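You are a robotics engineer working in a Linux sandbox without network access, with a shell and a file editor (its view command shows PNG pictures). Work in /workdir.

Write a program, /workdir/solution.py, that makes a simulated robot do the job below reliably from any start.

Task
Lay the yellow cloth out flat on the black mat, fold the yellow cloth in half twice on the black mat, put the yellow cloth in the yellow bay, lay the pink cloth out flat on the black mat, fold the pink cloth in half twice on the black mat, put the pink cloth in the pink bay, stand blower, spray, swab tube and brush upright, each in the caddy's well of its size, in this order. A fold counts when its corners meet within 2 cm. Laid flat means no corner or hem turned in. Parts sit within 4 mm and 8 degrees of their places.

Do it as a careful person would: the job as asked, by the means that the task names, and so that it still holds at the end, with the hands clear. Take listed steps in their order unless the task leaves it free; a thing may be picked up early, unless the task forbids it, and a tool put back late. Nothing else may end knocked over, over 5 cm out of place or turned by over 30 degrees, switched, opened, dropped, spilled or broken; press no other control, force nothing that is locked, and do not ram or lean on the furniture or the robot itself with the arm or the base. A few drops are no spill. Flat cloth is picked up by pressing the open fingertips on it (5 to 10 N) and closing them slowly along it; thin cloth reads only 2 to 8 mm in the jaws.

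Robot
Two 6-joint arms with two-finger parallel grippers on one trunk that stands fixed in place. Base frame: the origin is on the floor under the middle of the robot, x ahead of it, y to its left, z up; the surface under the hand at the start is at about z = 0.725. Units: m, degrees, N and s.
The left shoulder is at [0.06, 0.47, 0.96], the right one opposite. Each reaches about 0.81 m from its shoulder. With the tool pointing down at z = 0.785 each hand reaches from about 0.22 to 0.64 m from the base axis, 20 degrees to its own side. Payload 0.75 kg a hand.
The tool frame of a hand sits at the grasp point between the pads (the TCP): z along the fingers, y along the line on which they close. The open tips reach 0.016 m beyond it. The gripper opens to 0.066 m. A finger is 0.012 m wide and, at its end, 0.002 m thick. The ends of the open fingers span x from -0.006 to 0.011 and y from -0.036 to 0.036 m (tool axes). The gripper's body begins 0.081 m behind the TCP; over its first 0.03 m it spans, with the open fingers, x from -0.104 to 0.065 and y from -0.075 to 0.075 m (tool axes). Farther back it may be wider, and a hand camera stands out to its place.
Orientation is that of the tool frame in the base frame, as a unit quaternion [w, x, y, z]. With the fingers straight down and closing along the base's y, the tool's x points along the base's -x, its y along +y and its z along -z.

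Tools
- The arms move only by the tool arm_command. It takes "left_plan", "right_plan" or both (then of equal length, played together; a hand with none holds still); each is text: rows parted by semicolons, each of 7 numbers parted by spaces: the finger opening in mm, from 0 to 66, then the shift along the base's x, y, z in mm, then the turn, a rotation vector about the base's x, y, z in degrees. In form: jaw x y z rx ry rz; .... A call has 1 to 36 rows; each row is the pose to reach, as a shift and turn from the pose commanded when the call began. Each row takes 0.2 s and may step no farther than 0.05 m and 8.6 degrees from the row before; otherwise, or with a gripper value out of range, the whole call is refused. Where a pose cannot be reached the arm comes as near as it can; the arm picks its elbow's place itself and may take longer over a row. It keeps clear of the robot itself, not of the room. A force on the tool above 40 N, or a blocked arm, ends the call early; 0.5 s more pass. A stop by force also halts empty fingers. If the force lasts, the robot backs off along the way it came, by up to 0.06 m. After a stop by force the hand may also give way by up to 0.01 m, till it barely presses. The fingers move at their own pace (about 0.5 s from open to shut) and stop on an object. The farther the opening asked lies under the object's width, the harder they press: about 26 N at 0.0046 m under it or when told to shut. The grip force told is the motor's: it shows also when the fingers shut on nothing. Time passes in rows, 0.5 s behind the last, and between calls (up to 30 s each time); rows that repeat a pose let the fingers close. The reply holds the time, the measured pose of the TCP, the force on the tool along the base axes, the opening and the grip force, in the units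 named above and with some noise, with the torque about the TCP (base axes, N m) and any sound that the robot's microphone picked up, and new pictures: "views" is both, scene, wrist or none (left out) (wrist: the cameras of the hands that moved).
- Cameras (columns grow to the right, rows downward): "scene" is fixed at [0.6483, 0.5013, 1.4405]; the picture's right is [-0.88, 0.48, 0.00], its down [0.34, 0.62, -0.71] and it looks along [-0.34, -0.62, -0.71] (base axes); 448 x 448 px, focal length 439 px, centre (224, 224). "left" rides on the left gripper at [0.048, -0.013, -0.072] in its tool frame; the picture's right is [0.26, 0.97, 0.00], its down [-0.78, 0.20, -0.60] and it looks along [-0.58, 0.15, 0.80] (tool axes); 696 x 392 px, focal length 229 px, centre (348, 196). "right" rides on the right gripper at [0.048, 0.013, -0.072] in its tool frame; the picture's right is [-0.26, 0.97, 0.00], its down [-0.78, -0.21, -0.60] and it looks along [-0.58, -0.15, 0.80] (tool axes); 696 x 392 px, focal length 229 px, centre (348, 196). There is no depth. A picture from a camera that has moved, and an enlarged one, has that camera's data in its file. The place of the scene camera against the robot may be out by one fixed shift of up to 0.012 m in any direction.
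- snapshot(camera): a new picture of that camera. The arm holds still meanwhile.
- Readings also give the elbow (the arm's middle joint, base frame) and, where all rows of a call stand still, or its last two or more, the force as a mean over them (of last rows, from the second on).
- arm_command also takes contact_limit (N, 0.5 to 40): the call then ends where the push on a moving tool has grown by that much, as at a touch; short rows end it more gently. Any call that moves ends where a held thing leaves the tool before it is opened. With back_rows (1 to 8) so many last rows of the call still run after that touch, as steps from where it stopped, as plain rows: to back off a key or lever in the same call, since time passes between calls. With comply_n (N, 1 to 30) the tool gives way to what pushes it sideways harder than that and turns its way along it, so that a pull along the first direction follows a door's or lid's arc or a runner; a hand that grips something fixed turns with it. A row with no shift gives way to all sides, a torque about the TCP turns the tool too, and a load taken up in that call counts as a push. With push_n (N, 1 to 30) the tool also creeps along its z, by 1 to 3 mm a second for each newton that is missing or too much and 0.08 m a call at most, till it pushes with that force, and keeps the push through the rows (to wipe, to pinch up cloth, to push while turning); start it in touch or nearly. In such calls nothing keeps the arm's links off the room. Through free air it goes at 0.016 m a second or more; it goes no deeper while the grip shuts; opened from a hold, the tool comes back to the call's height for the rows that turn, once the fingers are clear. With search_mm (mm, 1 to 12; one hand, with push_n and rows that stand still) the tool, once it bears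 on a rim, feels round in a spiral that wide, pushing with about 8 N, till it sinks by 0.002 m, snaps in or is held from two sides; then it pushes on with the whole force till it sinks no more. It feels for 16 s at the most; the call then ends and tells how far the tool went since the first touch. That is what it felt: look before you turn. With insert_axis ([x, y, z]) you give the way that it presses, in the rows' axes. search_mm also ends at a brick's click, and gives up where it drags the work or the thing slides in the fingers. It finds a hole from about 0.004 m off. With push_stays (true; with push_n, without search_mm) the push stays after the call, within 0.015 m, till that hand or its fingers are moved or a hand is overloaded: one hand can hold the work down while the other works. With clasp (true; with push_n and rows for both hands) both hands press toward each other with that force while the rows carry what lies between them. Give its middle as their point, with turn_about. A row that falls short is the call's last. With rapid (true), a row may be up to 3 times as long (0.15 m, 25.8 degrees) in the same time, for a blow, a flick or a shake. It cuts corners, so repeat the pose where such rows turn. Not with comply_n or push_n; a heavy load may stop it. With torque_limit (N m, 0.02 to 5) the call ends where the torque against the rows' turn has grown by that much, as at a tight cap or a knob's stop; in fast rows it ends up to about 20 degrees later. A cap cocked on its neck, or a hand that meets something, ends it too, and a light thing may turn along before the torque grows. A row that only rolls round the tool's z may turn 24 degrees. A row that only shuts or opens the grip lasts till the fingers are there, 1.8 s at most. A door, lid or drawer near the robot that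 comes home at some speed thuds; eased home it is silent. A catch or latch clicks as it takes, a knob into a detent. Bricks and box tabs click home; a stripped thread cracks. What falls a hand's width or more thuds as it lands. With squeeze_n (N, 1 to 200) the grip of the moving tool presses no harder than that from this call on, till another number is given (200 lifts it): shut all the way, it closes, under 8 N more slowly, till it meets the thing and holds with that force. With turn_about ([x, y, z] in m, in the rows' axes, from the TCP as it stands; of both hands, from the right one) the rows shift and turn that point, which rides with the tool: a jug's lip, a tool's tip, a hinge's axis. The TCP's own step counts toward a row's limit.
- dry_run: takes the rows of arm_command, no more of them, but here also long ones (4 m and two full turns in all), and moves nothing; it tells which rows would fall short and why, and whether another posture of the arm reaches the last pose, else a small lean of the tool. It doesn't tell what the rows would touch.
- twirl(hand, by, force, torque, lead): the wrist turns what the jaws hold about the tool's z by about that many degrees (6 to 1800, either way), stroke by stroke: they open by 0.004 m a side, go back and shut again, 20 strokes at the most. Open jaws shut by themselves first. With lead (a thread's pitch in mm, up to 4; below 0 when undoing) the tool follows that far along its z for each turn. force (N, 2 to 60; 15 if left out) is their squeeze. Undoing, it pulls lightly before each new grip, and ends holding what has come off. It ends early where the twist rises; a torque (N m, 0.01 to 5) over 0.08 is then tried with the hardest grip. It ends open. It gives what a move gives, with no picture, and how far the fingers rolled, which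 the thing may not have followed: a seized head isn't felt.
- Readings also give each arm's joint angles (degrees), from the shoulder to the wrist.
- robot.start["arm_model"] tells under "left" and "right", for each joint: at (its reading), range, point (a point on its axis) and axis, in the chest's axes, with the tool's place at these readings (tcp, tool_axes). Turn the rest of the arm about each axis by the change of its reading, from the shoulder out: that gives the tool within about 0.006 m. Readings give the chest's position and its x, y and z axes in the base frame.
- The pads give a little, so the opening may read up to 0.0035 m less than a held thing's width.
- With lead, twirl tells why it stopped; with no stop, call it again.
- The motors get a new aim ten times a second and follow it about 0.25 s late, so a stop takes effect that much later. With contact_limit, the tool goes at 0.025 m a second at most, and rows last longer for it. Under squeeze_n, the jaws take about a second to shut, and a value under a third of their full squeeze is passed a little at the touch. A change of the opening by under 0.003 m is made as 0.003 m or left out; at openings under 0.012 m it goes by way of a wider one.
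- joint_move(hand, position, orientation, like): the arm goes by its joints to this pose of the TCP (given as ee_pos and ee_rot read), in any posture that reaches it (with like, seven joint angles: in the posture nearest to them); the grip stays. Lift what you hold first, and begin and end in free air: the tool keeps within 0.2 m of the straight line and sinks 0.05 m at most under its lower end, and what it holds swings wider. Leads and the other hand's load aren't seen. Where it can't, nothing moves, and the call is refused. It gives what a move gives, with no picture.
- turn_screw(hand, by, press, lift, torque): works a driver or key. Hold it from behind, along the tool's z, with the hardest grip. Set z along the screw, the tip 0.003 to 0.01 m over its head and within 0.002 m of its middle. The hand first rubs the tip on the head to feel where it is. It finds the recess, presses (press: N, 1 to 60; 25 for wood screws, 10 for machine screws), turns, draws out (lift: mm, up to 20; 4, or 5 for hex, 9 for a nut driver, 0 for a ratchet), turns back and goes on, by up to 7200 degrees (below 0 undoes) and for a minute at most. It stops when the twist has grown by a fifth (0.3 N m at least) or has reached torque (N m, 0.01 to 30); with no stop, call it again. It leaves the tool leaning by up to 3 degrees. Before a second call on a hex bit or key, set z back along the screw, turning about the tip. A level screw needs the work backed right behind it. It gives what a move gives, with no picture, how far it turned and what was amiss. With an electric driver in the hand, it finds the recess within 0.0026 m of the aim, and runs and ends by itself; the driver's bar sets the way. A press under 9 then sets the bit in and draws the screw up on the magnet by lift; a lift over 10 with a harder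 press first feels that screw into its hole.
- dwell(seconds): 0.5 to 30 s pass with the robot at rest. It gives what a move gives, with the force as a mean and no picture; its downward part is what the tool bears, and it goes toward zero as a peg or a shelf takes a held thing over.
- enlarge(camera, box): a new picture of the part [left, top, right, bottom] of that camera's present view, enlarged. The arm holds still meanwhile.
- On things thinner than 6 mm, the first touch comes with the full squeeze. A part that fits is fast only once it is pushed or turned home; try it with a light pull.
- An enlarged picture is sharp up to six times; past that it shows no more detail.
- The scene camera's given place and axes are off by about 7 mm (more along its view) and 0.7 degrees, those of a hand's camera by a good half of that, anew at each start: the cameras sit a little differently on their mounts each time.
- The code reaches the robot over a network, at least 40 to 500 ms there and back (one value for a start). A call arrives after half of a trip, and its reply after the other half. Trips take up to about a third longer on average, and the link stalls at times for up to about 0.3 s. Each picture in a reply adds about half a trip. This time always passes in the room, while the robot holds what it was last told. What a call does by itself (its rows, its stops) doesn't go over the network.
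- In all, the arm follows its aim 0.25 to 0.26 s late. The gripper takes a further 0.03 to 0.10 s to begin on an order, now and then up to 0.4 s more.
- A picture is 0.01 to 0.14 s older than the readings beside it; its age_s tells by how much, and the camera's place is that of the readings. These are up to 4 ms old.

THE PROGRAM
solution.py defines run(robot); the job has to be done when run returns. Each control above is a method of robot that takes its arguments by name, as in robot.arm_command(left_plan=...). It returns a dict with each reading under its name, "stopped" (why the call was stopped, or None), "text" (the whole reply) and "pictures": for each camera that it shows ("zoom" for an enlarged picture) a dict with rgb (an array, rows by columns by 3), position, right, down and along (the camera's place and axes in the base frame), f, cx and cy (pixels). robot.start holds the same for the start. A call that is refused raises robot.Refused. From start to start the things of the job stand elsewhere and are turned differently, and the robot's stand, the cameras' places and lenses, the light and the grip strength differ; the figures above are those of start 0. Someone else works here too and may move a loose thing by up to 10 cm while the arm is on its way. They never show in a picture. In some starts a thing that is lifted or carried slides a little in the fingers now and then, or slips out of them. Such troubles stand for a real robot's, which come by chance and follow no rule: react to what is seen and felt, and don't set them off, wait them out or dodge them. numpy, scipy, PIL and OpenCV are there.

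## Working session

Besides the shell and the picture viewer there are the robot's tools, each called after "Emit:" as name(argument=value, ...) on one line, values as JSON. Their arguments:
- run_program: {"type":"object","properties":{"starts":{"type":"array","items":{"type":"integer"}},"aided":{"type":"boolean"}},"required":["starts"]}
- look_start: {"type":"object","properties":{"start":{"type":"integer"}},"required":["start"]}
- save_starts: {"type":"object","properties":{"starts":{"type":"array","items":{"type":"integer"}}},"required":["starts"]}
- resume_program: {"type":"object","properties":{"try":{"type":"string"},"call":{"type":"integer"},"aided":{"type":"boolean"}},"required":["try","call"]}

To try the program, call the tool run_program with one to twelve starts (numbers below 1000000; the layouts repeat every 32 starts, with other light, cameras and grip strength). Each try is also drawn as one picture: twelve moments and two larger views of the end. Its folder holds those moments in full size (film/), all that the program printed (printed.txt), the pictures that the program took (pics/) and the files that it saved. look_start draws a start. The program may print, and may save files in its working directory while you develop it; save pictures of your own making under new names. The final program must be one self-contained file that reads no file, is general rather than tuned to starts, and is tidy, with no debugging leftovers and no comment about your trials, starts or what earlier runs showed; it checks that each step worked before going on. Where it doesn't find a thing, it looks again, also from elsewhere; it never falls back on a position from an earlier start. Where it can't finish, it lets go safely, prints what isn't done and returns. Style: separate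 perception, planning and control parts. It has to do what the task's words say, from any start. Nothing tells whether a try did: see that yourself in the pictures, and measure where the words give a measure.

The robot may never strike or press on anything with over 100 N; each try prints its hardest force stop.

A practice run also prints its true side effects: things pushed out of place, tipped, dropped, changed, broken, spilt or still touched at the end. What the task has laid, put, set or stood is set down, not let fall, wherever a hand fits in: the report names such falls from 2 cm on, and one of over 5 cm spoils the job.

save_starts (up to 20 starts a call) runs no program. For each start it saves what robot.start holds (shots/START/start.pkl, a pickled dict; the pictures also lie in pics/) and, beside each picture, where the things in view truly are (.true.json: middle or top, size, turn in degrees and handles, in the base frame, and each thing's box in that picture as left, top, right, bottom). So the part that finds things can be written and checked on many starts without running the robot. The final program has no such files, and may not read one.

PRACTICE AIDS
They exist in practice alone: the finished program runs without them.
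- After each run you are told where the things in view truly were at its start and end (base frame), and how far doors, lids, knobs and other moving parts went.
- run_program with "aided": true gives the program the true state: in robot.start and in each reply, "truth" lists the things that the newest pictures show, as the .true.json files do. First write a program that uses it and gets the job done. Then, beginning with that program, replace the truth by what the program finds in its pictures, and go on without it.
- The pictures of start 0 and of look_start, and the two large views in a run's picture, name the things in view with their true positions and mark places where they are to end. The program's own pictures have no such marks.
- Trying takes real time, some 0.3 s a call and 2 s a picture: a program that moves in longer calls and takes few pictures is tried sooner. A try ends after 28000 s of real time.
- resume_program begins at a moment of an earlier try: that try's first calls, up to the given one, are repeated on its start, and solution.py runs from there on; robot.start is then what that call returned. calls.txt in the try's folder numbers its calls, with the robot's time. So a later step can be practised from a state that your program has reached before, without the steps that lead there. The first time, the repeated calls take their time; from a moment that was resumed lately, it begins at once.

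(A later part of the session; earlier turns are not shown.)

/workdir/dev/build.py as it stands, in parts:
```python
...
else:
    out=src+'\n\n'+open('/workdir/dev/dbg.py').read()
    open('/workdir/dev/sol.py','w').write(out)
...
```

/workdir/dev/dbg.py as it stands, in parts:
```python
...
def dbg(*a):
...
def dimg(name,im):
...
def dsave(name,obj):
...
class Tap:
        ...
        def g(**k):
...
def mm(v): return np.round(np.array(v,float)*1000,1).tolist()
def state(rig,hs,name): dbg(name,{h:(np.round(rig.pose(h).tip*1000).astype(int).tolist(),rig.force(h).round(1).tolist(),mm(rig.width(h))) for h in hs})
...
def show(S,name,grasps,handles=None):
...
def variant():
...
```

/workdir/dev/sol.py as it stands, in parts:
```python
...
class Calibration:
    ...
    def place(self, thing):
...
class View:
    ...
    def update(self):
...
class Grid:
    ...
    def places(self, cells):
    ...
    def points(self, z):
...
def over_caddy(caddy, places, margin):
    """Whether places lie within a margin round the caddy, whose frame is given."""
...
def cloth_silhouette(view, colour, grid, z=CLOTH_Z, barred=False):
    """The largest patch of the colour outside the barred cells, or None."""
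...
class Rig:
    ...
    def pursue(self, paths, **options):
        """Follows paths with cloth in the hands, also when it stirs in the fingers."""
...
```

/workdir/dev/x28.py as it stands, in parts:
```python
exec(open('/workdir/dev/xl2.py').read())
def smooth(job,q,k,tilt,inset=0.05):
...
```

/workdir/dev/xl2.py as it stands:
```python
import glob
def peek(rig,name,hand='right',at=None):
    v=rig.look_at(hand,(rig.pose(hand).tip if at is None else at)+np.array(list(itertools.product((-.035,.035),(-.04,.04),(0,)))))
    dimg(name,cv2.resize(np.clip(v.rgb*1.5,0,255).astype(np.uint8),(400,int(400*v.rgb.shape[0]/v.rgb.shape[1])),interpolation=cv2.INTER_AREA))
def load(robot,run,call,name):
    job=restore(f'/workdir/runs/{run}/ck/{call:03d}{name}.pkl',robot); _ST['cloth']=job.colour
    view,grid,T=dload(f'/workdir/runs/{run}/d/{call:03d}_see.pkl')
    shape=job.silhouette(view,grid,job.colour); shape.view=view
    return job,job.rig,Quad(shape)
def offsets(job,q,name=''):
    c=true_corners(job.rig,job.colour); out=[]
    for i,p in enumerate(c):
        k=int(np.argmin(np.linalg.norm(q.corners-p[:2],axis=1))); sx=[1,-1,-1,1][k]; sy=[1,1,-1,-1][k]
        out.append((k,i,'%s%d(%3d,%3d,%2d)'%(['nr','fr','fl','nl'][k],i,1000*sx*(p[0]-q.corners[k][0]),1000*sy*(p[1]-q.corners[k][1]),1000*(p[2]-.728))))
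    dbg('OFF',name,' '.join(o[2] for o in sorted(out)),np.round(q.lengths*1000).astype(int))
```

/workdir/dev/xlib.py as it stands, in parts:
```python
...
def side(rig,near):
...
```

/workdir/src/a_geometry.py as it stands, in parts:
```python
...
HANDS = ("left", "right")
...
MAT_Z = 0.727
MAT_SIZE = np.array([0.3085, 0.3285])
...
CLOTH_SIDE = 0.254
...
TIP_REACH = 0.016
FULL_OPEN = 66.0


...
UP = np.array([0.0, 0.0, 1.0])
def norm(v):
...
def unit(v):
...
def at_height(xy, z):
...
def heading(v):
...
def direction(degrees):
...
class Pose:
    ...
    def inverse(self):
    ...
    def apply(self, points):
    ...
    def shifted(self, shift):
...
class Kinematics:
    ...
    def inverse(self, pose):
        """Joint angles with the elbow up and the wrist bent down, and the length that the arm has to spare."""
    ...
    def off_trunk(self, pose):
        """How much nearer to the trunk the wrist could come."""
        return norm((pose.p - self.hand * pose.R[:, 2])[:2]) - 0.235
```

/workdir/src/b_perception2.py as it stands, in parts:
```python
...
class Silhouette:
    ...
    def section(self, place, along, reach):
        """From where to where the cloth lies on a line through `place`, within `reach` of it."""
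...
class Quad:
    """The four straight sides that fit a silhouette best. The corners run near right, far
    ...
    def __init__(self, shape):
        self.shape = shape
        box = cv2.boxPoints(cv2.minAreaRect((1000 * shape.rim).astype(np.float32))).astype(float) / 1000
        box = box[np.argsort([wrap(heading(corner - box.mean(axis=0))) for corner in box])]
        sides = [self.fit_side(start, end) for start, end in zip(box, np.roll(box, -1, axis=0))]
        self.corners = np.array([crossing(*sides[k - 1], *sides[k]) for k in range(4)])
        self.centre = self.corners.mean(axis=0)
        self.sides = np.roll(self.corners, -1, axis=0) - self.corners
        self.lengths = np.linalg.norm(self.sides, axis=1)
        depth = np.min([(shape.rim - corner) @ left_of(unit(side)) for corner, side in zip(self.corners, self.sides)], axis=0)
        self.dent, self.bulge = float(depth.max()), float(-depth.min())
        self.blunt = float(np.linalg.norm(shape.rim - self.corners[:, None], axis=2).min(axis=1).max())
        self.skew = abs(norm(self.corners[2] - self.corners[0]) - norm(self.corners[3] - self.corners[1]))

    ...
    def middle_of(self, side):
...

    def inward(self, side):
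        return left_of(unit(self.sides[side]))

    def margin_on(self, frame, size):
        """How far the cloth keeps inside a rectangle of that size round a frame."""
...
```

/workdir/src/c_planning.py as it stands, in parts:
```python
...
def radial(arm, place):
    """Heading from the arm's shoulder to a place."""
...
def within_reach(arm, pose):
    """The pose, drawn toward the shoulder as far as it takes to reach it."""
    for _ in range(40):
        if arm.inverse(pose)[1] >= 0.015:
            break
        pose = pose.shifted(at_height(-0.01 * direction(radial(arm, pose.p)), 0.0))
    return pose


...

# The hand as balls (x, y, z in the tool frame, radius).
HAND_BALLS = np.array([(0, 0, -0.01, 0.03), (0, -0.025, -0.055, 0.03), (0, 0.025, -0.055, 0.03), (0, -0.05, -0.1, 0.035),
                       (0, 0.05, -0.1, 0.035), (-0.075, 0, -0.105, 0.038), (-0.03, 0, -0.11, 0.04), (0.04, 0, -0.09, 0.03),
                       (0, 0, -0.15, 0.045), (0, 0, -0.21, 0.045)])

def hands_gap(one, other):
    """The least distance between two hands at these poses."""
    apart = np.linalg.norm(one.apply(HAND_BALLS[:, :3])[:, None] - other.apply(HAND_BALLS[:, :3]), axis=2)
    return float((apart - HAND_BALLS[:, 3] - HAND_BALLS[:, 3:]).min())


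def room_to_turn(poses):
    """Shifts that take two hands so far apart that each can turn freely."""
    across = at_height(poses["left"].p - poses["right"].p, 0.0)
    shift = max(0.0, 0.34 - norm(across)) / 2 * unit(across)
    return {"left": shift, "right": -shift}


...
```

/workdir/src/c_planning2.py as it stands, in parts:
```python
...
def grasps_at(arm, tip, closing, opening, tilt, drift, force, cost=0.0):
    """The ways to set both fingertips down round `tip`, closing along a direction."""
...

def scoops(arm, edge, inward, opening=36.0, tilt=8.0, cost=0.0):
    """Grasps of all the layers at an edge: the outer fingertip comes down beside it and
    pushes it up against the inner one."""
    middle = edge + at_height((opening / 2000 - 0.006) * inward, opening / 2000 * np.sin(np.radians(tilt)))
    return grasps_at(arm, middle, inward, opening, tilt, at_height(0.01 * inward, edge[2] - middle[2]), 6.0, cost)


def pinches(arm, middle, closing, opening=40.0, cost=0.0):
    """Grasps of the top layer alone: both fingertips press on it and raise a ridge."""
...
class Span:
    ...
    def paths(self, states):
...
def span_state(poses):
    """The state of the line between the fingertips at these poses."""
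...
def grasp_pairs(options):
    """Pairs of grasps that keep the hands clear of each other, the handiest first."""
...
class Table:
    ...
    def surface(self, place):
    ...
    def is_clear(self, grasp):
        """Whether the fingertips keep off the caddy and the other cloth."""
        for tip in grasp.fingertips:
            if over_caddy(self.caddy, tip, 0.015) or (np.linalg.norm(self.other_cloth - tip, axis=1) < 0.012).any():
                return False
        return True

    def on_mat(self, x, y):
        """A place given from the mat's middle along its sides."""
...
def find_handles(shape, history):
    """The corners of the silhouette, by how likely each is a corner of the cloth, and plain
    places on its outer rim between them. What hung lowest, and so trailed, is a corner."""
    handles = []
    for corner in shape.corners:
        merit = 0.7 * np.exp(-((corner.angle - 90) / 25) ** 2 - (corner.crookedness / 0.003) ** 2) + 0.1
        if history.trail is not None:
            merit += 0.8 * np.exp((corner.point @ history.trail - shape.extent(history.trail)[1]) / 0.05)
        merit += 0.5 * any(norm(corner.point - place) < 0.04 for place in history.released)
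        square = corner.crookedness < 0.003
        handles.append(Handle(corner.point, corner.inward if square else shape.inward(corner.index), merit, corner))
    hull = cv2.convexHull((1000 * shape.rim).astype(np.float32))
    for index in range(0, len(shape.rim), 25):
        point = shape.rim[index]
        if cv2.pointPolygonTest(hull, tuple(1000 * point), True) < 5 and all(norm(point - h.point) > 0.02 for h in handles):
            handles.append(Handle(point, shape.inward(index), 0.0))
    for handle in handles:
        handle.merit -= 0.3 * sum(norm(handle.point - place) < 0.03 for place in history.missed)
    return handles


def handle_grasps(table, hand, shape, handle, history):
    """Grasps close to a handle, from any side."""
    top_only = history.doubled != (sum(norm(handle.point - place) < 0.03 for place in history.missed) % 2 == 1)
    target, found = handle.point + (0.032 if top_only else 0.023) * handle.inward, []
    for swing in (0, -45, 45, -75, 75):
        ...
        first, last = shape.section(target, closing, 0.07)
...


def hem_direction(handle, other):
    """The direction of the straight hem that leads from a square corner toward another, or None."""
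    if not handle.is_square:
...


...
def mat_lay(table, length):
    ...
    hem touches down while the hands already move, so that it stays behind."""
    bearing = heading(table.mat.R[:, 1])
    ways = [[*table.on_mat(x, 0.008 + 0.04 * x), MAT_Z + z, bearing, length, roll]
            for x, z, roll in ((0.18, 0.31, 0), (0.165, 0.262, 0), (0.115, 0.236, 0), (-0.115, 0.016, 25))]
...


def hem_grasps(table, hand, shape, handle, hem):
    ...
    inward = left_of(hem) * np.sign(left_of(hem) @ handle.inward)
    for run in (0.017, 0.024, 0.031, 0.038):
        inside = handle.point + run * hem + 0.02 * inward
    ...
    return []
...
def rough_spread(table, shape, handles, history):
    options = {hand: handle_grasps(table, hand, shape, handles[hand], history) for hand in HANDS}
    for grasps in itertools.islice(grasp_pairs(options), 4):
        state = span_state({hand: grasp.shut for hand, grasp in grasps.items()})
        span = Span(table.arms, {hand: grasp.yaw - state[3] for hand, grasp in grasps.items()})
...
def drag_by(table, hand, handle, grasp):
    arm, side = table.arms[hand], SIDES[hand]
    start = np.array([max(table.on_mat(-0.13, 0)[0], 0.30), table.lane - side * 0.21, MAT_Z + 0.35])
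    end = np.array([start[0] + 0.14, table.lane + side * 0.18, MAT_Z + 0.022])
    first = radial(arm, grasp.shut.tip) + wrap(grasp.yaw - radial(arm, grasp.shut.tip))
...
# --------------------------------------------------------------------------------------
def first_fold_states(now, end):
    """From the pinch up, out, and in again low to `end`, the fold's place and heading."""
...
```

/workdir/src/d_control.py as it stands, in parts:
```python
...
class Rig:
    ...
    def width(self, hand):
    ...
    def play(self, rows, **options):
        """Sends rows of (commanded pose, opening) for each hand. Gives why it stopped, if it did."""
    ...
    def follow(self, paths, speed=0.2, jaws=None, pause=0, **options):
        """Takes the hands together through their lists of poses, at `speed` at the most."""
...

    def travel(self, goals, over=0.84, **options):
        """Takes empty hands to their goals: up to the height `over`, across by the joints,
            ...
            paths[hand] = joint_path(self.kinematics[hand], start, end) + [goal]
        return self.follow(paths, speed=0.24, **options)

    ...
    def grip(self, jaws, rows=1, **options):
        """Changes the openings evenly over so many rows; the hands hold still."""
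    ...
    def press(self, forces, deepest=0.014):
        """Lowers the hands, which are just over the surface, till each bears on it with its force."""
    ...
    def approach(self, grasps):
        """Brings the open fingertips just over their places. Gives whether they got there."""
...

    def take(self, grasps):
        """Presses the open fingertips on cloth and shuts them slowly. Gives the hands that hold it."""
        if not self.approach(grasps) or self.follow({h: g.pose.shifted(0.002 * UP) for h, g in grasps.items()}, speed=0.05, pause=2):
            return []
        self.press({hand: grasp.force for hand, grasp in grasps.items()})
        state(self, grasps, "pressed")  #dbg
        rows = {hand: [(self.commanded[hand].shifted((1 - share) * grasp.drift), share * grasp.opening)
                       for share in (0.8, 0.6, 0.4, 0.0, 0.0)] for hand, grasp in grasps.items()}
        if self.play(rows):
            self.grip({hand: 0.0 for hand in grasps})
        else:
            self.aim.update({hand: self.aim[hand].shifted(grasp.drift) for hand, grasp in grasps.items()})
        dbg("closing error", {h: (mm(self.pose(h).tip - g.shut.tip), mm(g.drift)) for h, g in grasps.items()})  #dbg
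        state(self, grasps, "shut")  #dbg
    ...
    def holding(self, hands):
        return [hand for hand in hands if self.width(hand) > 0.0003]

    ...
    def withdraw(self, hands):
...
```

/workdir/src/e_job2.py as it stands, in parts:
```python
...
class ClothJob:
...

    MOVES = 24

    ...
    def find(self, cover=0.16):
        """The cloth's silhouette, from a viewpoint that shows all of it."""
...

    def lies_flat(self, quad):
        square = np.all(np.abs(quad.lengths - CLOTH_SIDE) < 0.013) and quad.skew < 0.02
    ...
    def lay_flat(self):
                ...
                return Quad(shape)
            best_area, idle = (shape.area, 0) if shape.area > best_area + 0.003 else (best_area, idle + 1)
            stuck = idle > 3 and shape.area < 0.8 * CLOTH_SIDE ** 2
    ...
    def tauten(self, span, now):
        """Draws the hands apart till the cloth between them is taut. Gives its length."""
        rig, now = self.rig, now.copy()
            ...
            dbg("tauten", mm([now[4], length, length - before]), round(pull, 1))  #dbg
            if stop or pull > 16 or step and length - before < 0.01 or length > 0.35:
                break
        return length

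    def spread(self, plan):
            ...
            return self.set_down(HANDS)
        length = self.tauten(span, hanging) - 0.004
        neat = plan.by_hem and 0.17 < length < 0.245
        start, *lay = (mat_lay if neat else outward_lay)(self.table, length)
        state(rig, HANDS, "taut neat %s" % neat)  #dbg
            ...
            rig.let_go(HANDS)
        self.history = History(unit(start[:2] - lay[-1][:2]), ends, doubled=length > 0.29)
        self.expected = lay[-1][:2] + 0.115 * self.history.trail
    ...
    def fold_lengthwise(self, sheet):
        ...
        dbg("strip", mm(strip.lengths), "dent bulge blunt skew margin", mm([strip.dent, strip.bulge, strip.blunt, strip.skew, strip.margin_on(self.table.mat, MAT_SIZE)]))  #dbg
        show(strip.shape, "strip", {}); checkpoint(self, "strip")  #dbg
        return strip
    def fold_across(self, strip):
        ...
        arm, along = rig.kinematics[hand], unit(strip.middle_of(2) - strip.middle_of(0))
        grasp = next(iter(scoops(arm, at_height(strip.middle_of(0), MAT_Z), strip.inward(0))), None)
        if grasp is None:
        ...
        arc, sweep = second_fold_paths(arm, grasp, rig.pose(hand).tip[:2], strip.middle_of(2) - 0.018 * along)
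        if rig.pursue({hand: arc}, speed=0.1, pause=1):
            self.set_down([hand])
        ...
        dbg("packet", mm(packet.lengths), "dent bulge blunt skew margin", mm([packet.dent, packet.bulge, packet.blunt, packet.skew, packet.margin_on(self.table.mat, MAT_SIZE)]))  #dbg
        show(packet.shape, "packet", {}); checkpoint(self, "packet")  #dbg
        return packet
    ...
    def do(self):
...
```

```bash
cd /workdir && python3 - <<'E'
import re
def sub(f,a,b,n=1):
    s=open(f).read(); assert s.count(a)>=1,(f,a); open(f,'w').write(s.replace(a,b) if n==0 else s.replace(a,b,n))
# hand model moves to geometry
s=open('src/c_planning.py').read()
i=s.index('# The hand as balls'); j=s.index('def hands_gap')
balls=s[i:j]; open('src/c_planning.py','w').write(s[:i]+s[j:])
sub('src/a_geometry.py','FULL_OPEN = 66.0\n','FULL_OPEN = 66.0\n'+balls.rstrip('\n')+'\n')
sub('src/a_geometry.py','''        """How much nearer to the trunk the wrist could come."""
        return norm((pose.p - self.hand * pose.R[:, 2])[:2]) - 0.235''','''        """How much nearer to the trunk and the beam before it the hand and the wrist could come."""
        x, y, z = pose.apply(HAND_BALLS[:, :3]).T
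        ahead = np.where((z < 0.9) & (np.abs(y) < 0.35), x - 0.17, np.hypot(x, y) - 0.13)
        return min(norm((pose.p - self.hand * pose.R[:, 2])[:2]) - 0.235, (ahead - HAND_BALLS[:, 3]).min())''')
sub('src/c_planning.py','''    """The pose, drawn toward the shoulder as far as it takes to reach it."""
    for _ in range(40):
        if arm.inverse(pose)[1] >= 0.015:
            break
        pose = pose.shifted(at_height(-0.01 * direction(radial(arm, pose.p)), 0.0))
    return pose''','''    """The pose, drawn toward the shoulder and away from the trunk as far as it takes to reach it."""
    for _ in range(40):
        if arm.off_trunk(pose) < 0:
            pose = pose.shifted([0.005, 0.0, 0.0])
        elif arm.inverse(pose)[1] < 0.015:
            pose = pose.shifted(at_height(-0.01 * direction(radial(arm, pose.p)), 0.0))
        else:
            break
    return pose''')
sub('src/c_planning.py','''def room_to_turn(poses):''','''def in_turns(paths):
    """Two hands' paths as stages: together, or one after the other if they would come too near."""
    if len(paths) < 2:
        return [paths]
    left, right = (paths[hand] for hand in HANDS)
    choices = [(zip(left, right), [paths]),
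               ([(pose, right[0]) for pose in left] + [(left[-1], pose) for pose in right], [{"left": left}, {"right": right}]),
               ([(left[0], pose) for pose in right] + [(pose, right[-1]) for pose in left], [{"right": right}, {"left": left}])]
    return max(choices, key=lambda choice: min(0.06, *(hands_gap(*pair) for pair in choice[0])))[1]


def room_to_turn(poses):''')
sub('src/d_control.py','''    def travel(self, goals, over=0.84, **options):''','''    def travel(self, goals, over=0.84, **options):''')
sub('src/d_control.py','''        return self.follow(paths, speed=0.24, **options)''','''        for stage in in_turns(paths):
            stop = self.follow(stage, speed=0.24, **options)
            if stop:
                return stop
        return None''')
sub('src/d_control.py','self.width(hand) > 0.0003','self.width(hand) > 0.0008')
sub('src/c_planning2.py','opening=36.0, tilt=8.0, cost=0.0','opening=42.0, tilt=12.0, cost=0.0')
sub('src/c_planning2.py','(opening / 2000 - 0.006) * inward','(opening / 2000 - 0.005) * inward')
s=open('src/c_planning2.py').read()
i=s.index('def handle_grasps'); j=s.index('def hem_direction')
s=s[:i]+'''def handle_grasps(table, hand, shape, handle, history, toward=None):
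    """Grasps by a handle, best on its side toward a place. They keep away from the very tip
    of a corner, which would stay curled from the crease."""
    arm, found = table.arms[hand], []
    if history.doubled != (sum(norm(handle.point - place) < 0.03 for place in history.missed) % 3 == 2):
        for swing in (0, -45, 45, -75, 75):
            target, closing = handle.point + 0.045 * handle.inward, direction(heading(handle.inward) + swing)
            first, last = shape.section(target, closing, 0.07)
            if first < -0.022 and last > 0.022:
                found += pinches(arm, table.surface(target), closing, 36.0)
        return [grasp for grasp in found if table.is_clear(grasp)]
    index = int(np.linalg.norm(shape.rim - handle.point, axis=1).argmin())
    pointed = handle.corner is not None and handle.corner.angle < 135
    for run, swing in itertools.product((-38, 38) if pointed else (-30, 0, 30), (0, -30, 30)):
        site = (index + run) % len(shape.rim)
        aside = 0.0 if toward is None or not pointed else 1 - unit(shape.rim[site] - handle.point) @ unit(toward - handle.point)
        closing = direction(heading(shape.inward(site, 12)) + swing)
        found += scoops(arm, table.surface(shape.rim[site]), closing, cost=(swing / 60) ** 2 + 0.3 * aside)
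    return [grasp for grasp in found if table.is_clear(grasp)]


'''+s[j:]
s=s.replace('''    options = {hand: handle_grasps(table, hand, shape, handles[hand], history) for hand in HANDS}
    for grasps in itertools.islice(grasp_pairs(options), 4):
        state''','''    options = {hand: handle_grasps(table, hand, shape, handles[hand], history, handles[other].point)
               for hand, other in zip(HANDS, HANDS[::-1])}
    for grasps in itertools.islice(grasp_pairs(options), 4):
        state''')
s=s.replace('norm(corner.point - place) < 0.04 for place in history.released','norm(corner.point - place) < 0.055 for place in history.released')
s=s.replace('for run in (0.017, 0.024, 0.031, 0.038):','for run in (0.021, 0.028, 0.035):')
s=s.replace('''    bearing = heading(table.mat.R[:, 1])
    ways = [[*table.on_mat(x, 0.008 + 0.04 * x)''','''    bearing, out = heading(table.mat.R[:, 1]), np.clip(0.43 - table.mat.p[0], 0.0, 0.01)
    ways = [[*table.on_mat(x + out, 0.008 + 0.04 * x)''')
s=s.replace('''def first_fold_states(''','''def smoothing(table, sheet, corner):
    """A hand and its stroke that turns out a curled corner: one fingertip pins the cloth while
    the other, opening, sweeps over the corner. None if neither hand can."""
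    outward = unit(sheet.corners[corner] - sheet.centre)
    middle, drift = at_height(sheet.corners[corner] - 0.045 * outward, MAT_Z), at_height(0.035 * outward, 0.0014)
    options = [(hand, stroke) for hand in HANDS for stroke in grasps_at(table.arms[hand], middle, outward, 10.0, 3.0, drift, 7.0)]
    return min(options, key=lambda option: option[1].cost, default=None)


def first_fold_states(''')
open('src/c_planning2.py','w').write(s)
sub('src/b_perception2.py','''        self.dent, self.bulge = float(depth.max()), float(-depth.min())
        self.blunt = float(np.linalg.norm(shape.rim - self.corners[:, None], axis=2).min(axis=1).max())''','''        from_corners = np.linalg.norm(shape.rim - self.corners[:, None], axis=2)
        self.dent, self.bulge = float(depth[from_corners.min(axis=0) > 0.03].max(initial=0.0)), float(-depth.min())
        self.blunts = from_corners.min(axis=1)
        self.blunt = float(self.blunts.max())''')
sub('src/d_control.py','''    def take(self, grasps):
        """Presses the open fingertips on cloth and shuts them slowly. Gives the hands that hold it."""
        if not self.approach(grasps) or self.follow({h: g.pose.shifted(0.002 * UP) for h, g in grasps.items()}, speed=0.05, pause=2):
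            return []
        self.press({hand: grasp.force for hand, grasp in grasps.items()})
        state(self, grasps, "pressed")  #dbg
        rows = {hand: [(self.commanded[hand].shifted((1 - share) * grasp.drift), share * grasp.opening)
                       for share in (0.8, 0.6, 0.4, 0.0, 0.0)] for hand, grasp in grasps.items()}
        if self.play(rows):
            self.grip({hand: 0.0 for hand in grasps})
        else:
            self.aim.update({hand: self.aim[hand].shifted(grasp.drift) for hand, grasp in grasps.items()})
''','''    def touch(self, grasps):
        """Presses the fingertips on their places. Gives whether they got there."""
        if not self.approach(grasps) or self.follow({h: g.pose.shifted(0.002 * UP) for h, g in grasps.items()}, speed=0.05, pause=2):
            return False
        self.press({hand: grasp.force for hand, grasp in grasps.items()})
        state(self, grasps, "pressed")  #dbg
        return True

    def stroke(self, grasps, opening, shares):
        """Slides the fingertips along the surface to another opening, by these shares of the way."""
        stop = self.play({hand: [(self.commanded[hand].shifted(share * grasp.drift), grasp.opening + share * (opening - grasp.opening))
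                                 for share in shares] for hand, grasp in grasps.items()})
        if not stop:
            self.aim.update({hand: self.aim[hand].shifted(grasp.drift) for hand, grasp in grasps.items()})
        return stop

    def take(self, grasps):
        """Presses the open fingertips on cloth and shuts them slowly. Gives the hands that hold it."""
        if not self.touch(grasps):
            return []
        if self.stroke(grasps, 0.0, (0.18, 0.36, 0.54, 0.7, 1.0, 1.0)):
            self.grip({hand: 0.0 for hand in grasps})
''')
s=open('src/e_job2.py').read()
i=s.index('    def lies_flat'); j=s.index('            best_area, idle = (shape.area')
s=s[:i]+'''    def lies_square(self, quad):
        """Whether the cloth lies open on the mat with straight hems, whatever its very corners do."""
        dbg("quad", mm(quad.lengths), "dent bulge blunt skew margin", mm([quad.dent, quad.bulge, quad.blunt, quad.skew, quad.margin_on(self.table.mat, MAT_SIZE)]), mm(quad.blunts))  #dbg
        return (np.all(np.abs(quad.lengths - CLOTH_SIDE) < 0.013) and quad.skew < 0.02 and quad.dent < 0.009
                and quad.blunt < 0.03 and quad.margin_on(self.table.mat, MAT_SIZE) > 0)

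    def smooth_corners(self, sheet):
        """Strokes out the corners that are curled in. Gives the sheet as it then lies."""
        plans = [smoothing(self.table, sheet, corner) for corner in np.flatnonzero(sheet.blunts > 0.007)]
        for hand, stroke in filter(None, plans):
            show(sheet.shape, "smooth", {hand: stroke}); offsets(self, sheet, "before")  #dbg
            if self.rig.touch({hand: stroke}):
                self.rig.stroke({hand: stroke}, 64.0, [*np.linspace(0.125, 1, 8), 1.0])
            self.rig.withdraw([hand])
        return Quad(self.find()) if any(plans) else sheet

    def lay_flat(self):
        """Spreads the cloth by ever better corners till it lies flat on the mat."""
        best_area, idle, tolerance = 0.0, 0, 0.011
        for _ in range(self.MOVES):
            sheet = Quad(self.find())
            if self.lies_square(sheet):
                sheet = self.smooth_corners(sheet)
                offsets(self, sheet, "square")  #dbg
                if self.lies_square(sheet) and sheet.blunt < tolerance:
                    return sheet
                tolerance += 0.004
            shape = sheet.shape
'''+s[j:]
s=s.replace('''        """Draws the hands apart till the cloth between them is taut. Gives its length."""''','''        """Draws the hands apart till the cloth between them is taut. Gives its length, or None."""''')
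s=s.replace('''            if stop or pull > 16 or step and length - before < 0.01 or length > 0.35:
                break
        return length
''','''            if stop or len(rig.holding(HANDS)) < 2 or length > 0.34:
                break
            if pull > 16 or step and length - before < 0.01:
                return length - 0.004
        return None
''')
s=s.replace('''        length = self.tauten(span, hanging) - 0.004
        neat = plan.by_hem and 0.17 < length < 0.245
''','''        taut = self.tauten(span, hanging)
        length = taut or span_state({hand: rig.pose(hand) for hand in HANDS})[4]
        neat = plan.by_hem and taut is not None and 0.17 < taut < 0.235
''')
s=s.replace('doubled=length > 0.29)','doubled=taut is not None and taut > 0.255)')
s=s.replace('MOVES = 24','MOVES = 30')
s=s.replace('''        grasp = next(iter(scoops(arm, at_height(strip.middle_of(0), MAT_Z), strip.inward(0))), None)''','''        grasp = next(iter(scoops(arm, at_height(strip.rim_at(0), MAT_Z), strip.inward(0), 44.0, 15.0)), None)
        grasp = next(iter(scoops(arm, at_height(strip.rim_at(0), MAT_Z), strip.inward(0), *[(42.0, 15.0), (50.0, 12.0)][variant() % 2])), None)  #dbg''')
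s=s.replace('show(strip.shape, "strip", {});','show(strip.shape, "strip", {}); offsets(self, strip, "strip");').replace('show(packet.shape, "packet", {});','show(packet.shape, "packet", {}); offsets(self, packet, "packet");')
open('src/e_job2.py','w').write(s)
sub('src/b_perception2.py','''    def inward(self, side):''','''    def rim_at(self, side):
        """The point of the true rim by the middle of a side."""
        inside = self.middle_of(side) + 0.02 * self.inward(side)
        return inside + self.shape.section(inside, self.inward(side), 0.04)[0] * self.inward(side)

    def inward(self, side):''')
x=open('dev/xl2.py').read(); i=x.index('def offsets')
open('dev/dbg.py','a').write(x[i:].replace("out=[]\n","out=[]\n    if c is None: return\n"))
open('dev/xl2.py','w').write(x[:i])
E
cat dev/x22.py dev/t16.py; python3 dev/build.py lib; time python3 dev/t16.py 050_start21 050_start25 | tail -40
```

```text
def run(robot):
    rig=Rig(robot); calibrate(rig)
    for colour in ('yellow','pink'):
        try: ClothJob(rig,colour).do()
        except Unfinished as e: dbg('UNFINISHED',e); break
import sys,pickle,glob; sys.path.insert(0,'/workdir/dev')
import sol; from sol import *
sol.dbg=lambda *a: None
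ims=[]; sol.dimg=lambda n,im: ims.append(im)
for f in sum((sorted(glob.glob(f'runs/{a}*/d/*_see.pkl')) for a in sys.argv[1:]),[]):
    v,g,T=dload(f); cal=v.calibration; tb=Table(cal.kinematics,cal.place('mat'),cal.place('caddy'),np.zeros((0,2)))
    S=cloth_silhouette(v,'yellow',g); S.view=v; t=time.time(); p=plan_spread(tb,S,History(np.array([-1.,0]) if ims else None))
    show(S,'x',p.grasps if p else {},p.handles if p else None); im=cv2.resize(ims[-1],(200,200),interpolation=cv2.INTER_AREA); cv2.putText(im,'%s %s %.1fs'%(f[14:22],p and p.by_hem,time.time()-t),(2,11),0,0.4,(0,255,255),1); ims[-1]=im
while len(ims)%7: ims.append(ims[0]*0)
cv2.imwrite('view/a.png',np.vstack([np.hstack(ims[i:i+7]) for i in range(0,len(ims),7)])[...,::-1])Traceback (most recent call last):
  File "/workdir/dev/t16.py", line 7, in <module>
    S=cloth_silhouette(v,'yellow',g); S.view=v; t=time.time(); p=plan_spread(tb,S,History(np.array([-1.,0]) if ims else None))
                                      ^^^^^^
AttributeError: 'NoneType' object has no attribute 'view' and no __dict__ for setting new attributes

real	0m7.741s
user	0m7.373s
sys	0m0.568s
```

```bash
cd /workdir && python3 - <<'E'
s=open('dev/t16.py').read()
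s=s.replace("S=cloth_silhouette(v,'yellow',g);","S=min(filter(None,(cloth_silhouette(v,c,g,barred=over_caddy(tb.caddy,g.points(0.0),0.003)) for c in ('yellow','pink'))),key=lambda S:norm(S.centre-(g.low+g.high)/2));").replace('%7','%9').replace('i+7','i+9').replace(',7)',',9)')
open('dev/t16.py','w').write(s)
E
time python3 dev/t16.py 050_start21 050_start25 | tail -40
```

```text
real	0m10.523s
user	0m9.980s
sys	0m0.894s
```

View /workdir/view/a.png

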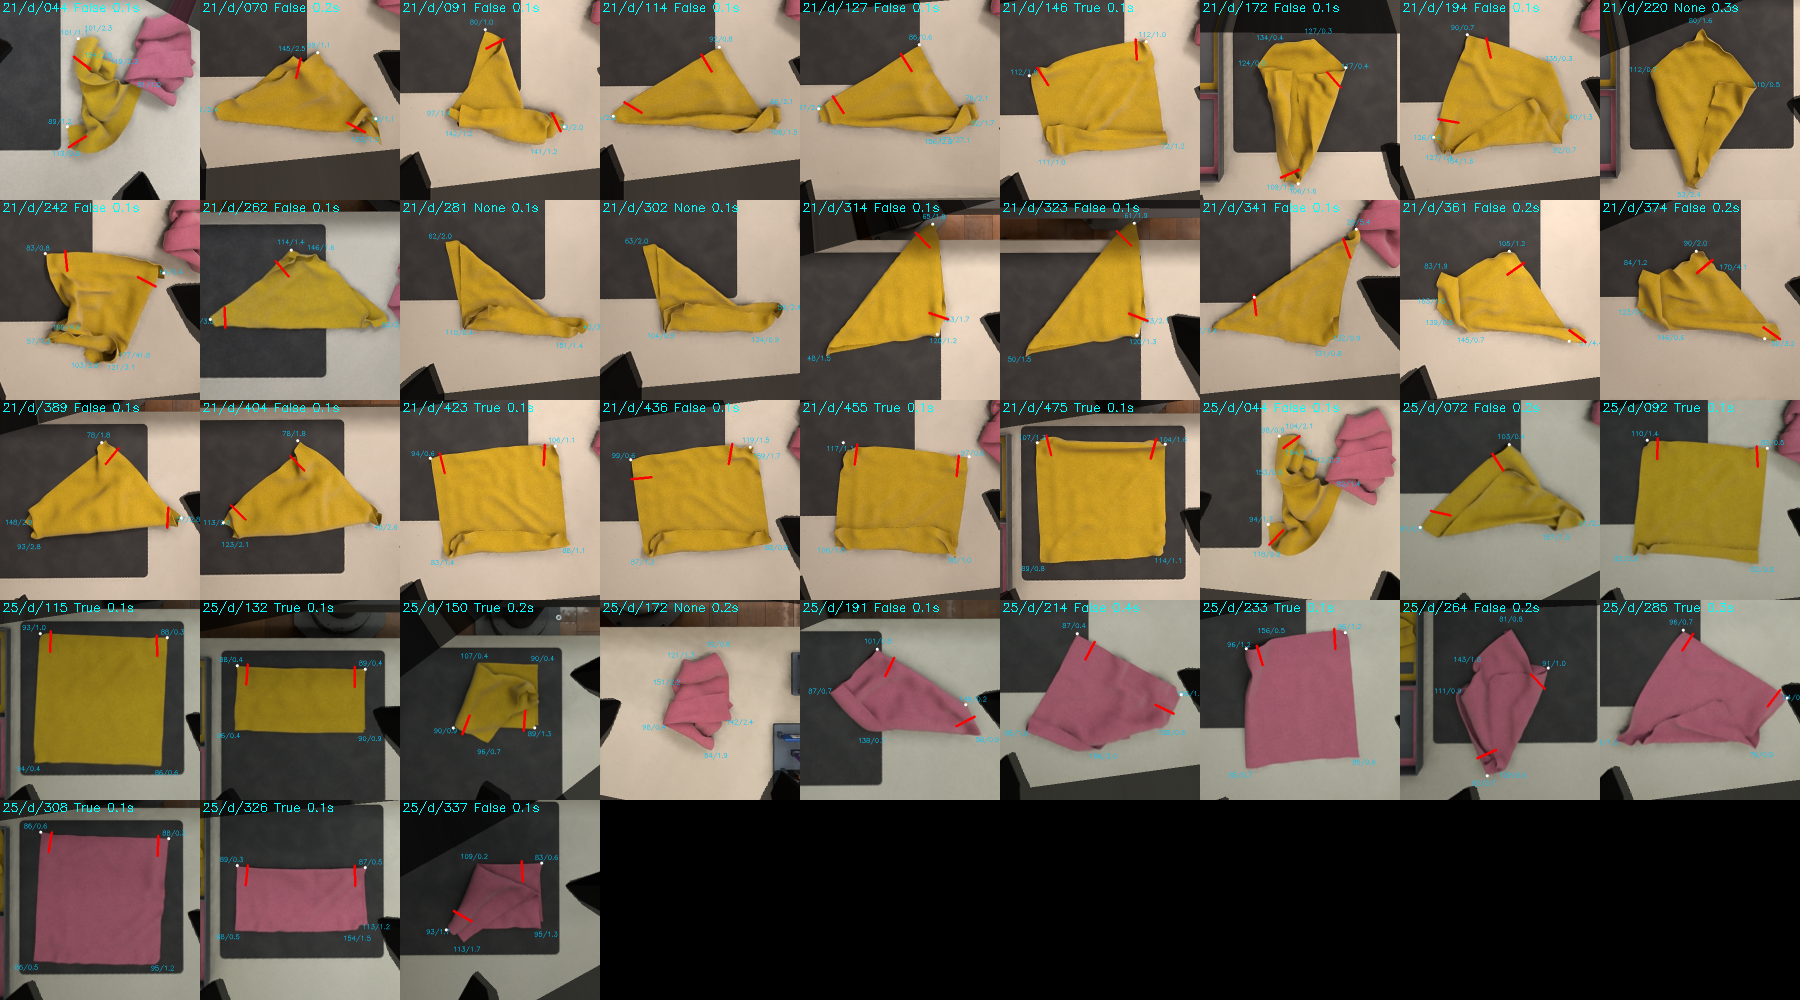

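```bash
cd /workdir && python3 - <<'E'
def sub(f,a,b):
    s=open(f).read(); assert s.count(a)>=1,(f,a); open(f,'w').write(s.replace(a,b,1))
sub('src/c_planning2.py','''        """Whether the fingertips keep off the caddy and the other cloth."""
        for tip in grasp.fingertips:
            if over_caddy(self.caddy, tip, 0.015) or (np.linalg.norm(self.other_cloth - tip, axis=1) < 0.012).any():
                return False
        return True''','''        """Whether the fingertips keep on the table and off the caddy and the other cloth."""
        return not any(tip[0] < self.on_mat(-0.17, 0.0)[0] or over_caddy(self.caddy, tip, 0.015)
                       or (np.linalg.norm(self.other_cloth - tip, axis=1) < 0.012).any() for tip in grasp.fingertips)''')
sub('src/c_planning2.py','start = np.array([max(table.on_mat(-0.13, 0)[0], 0.30), table.lane - side * 0.21, MAT_Z + 0.35])\n    end = np.array([start[0] + 0.14,','start = np.array([max(table.on_mat(-0.11, 0)[0], 0.32), table.lane - side * 0.21, MAT_Z + 0.35])\n    end = np.array([start[0] + 0.12,')
sub('src/e_job2.py','''        if rig.pursue({hand: arc}, speed=0.1, pause=1):''','''        rig.pursue({hand: arc[:1]}, speed=0.1, pause=1); peek(rig, "lift2"); state(rig, [hand], "lift2"); arc = arc[1:]  #dbg
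        if rig.pursue({hand: arc}, speed=0.1, pause=1):''')
x=open('dev/xl2.py').read(); i=x.index('def peek'); j=x.index('def load')
open('dev/dbg.py','a').write(x[i:j].replace("    dimg(name,","    dsave(name,v); dimg(name,")); open('dev/xl2.py','w').write(x[:i]+x[j:])
E
python3 dev/build.py dev/x22.py
```

```text
(no output)
```

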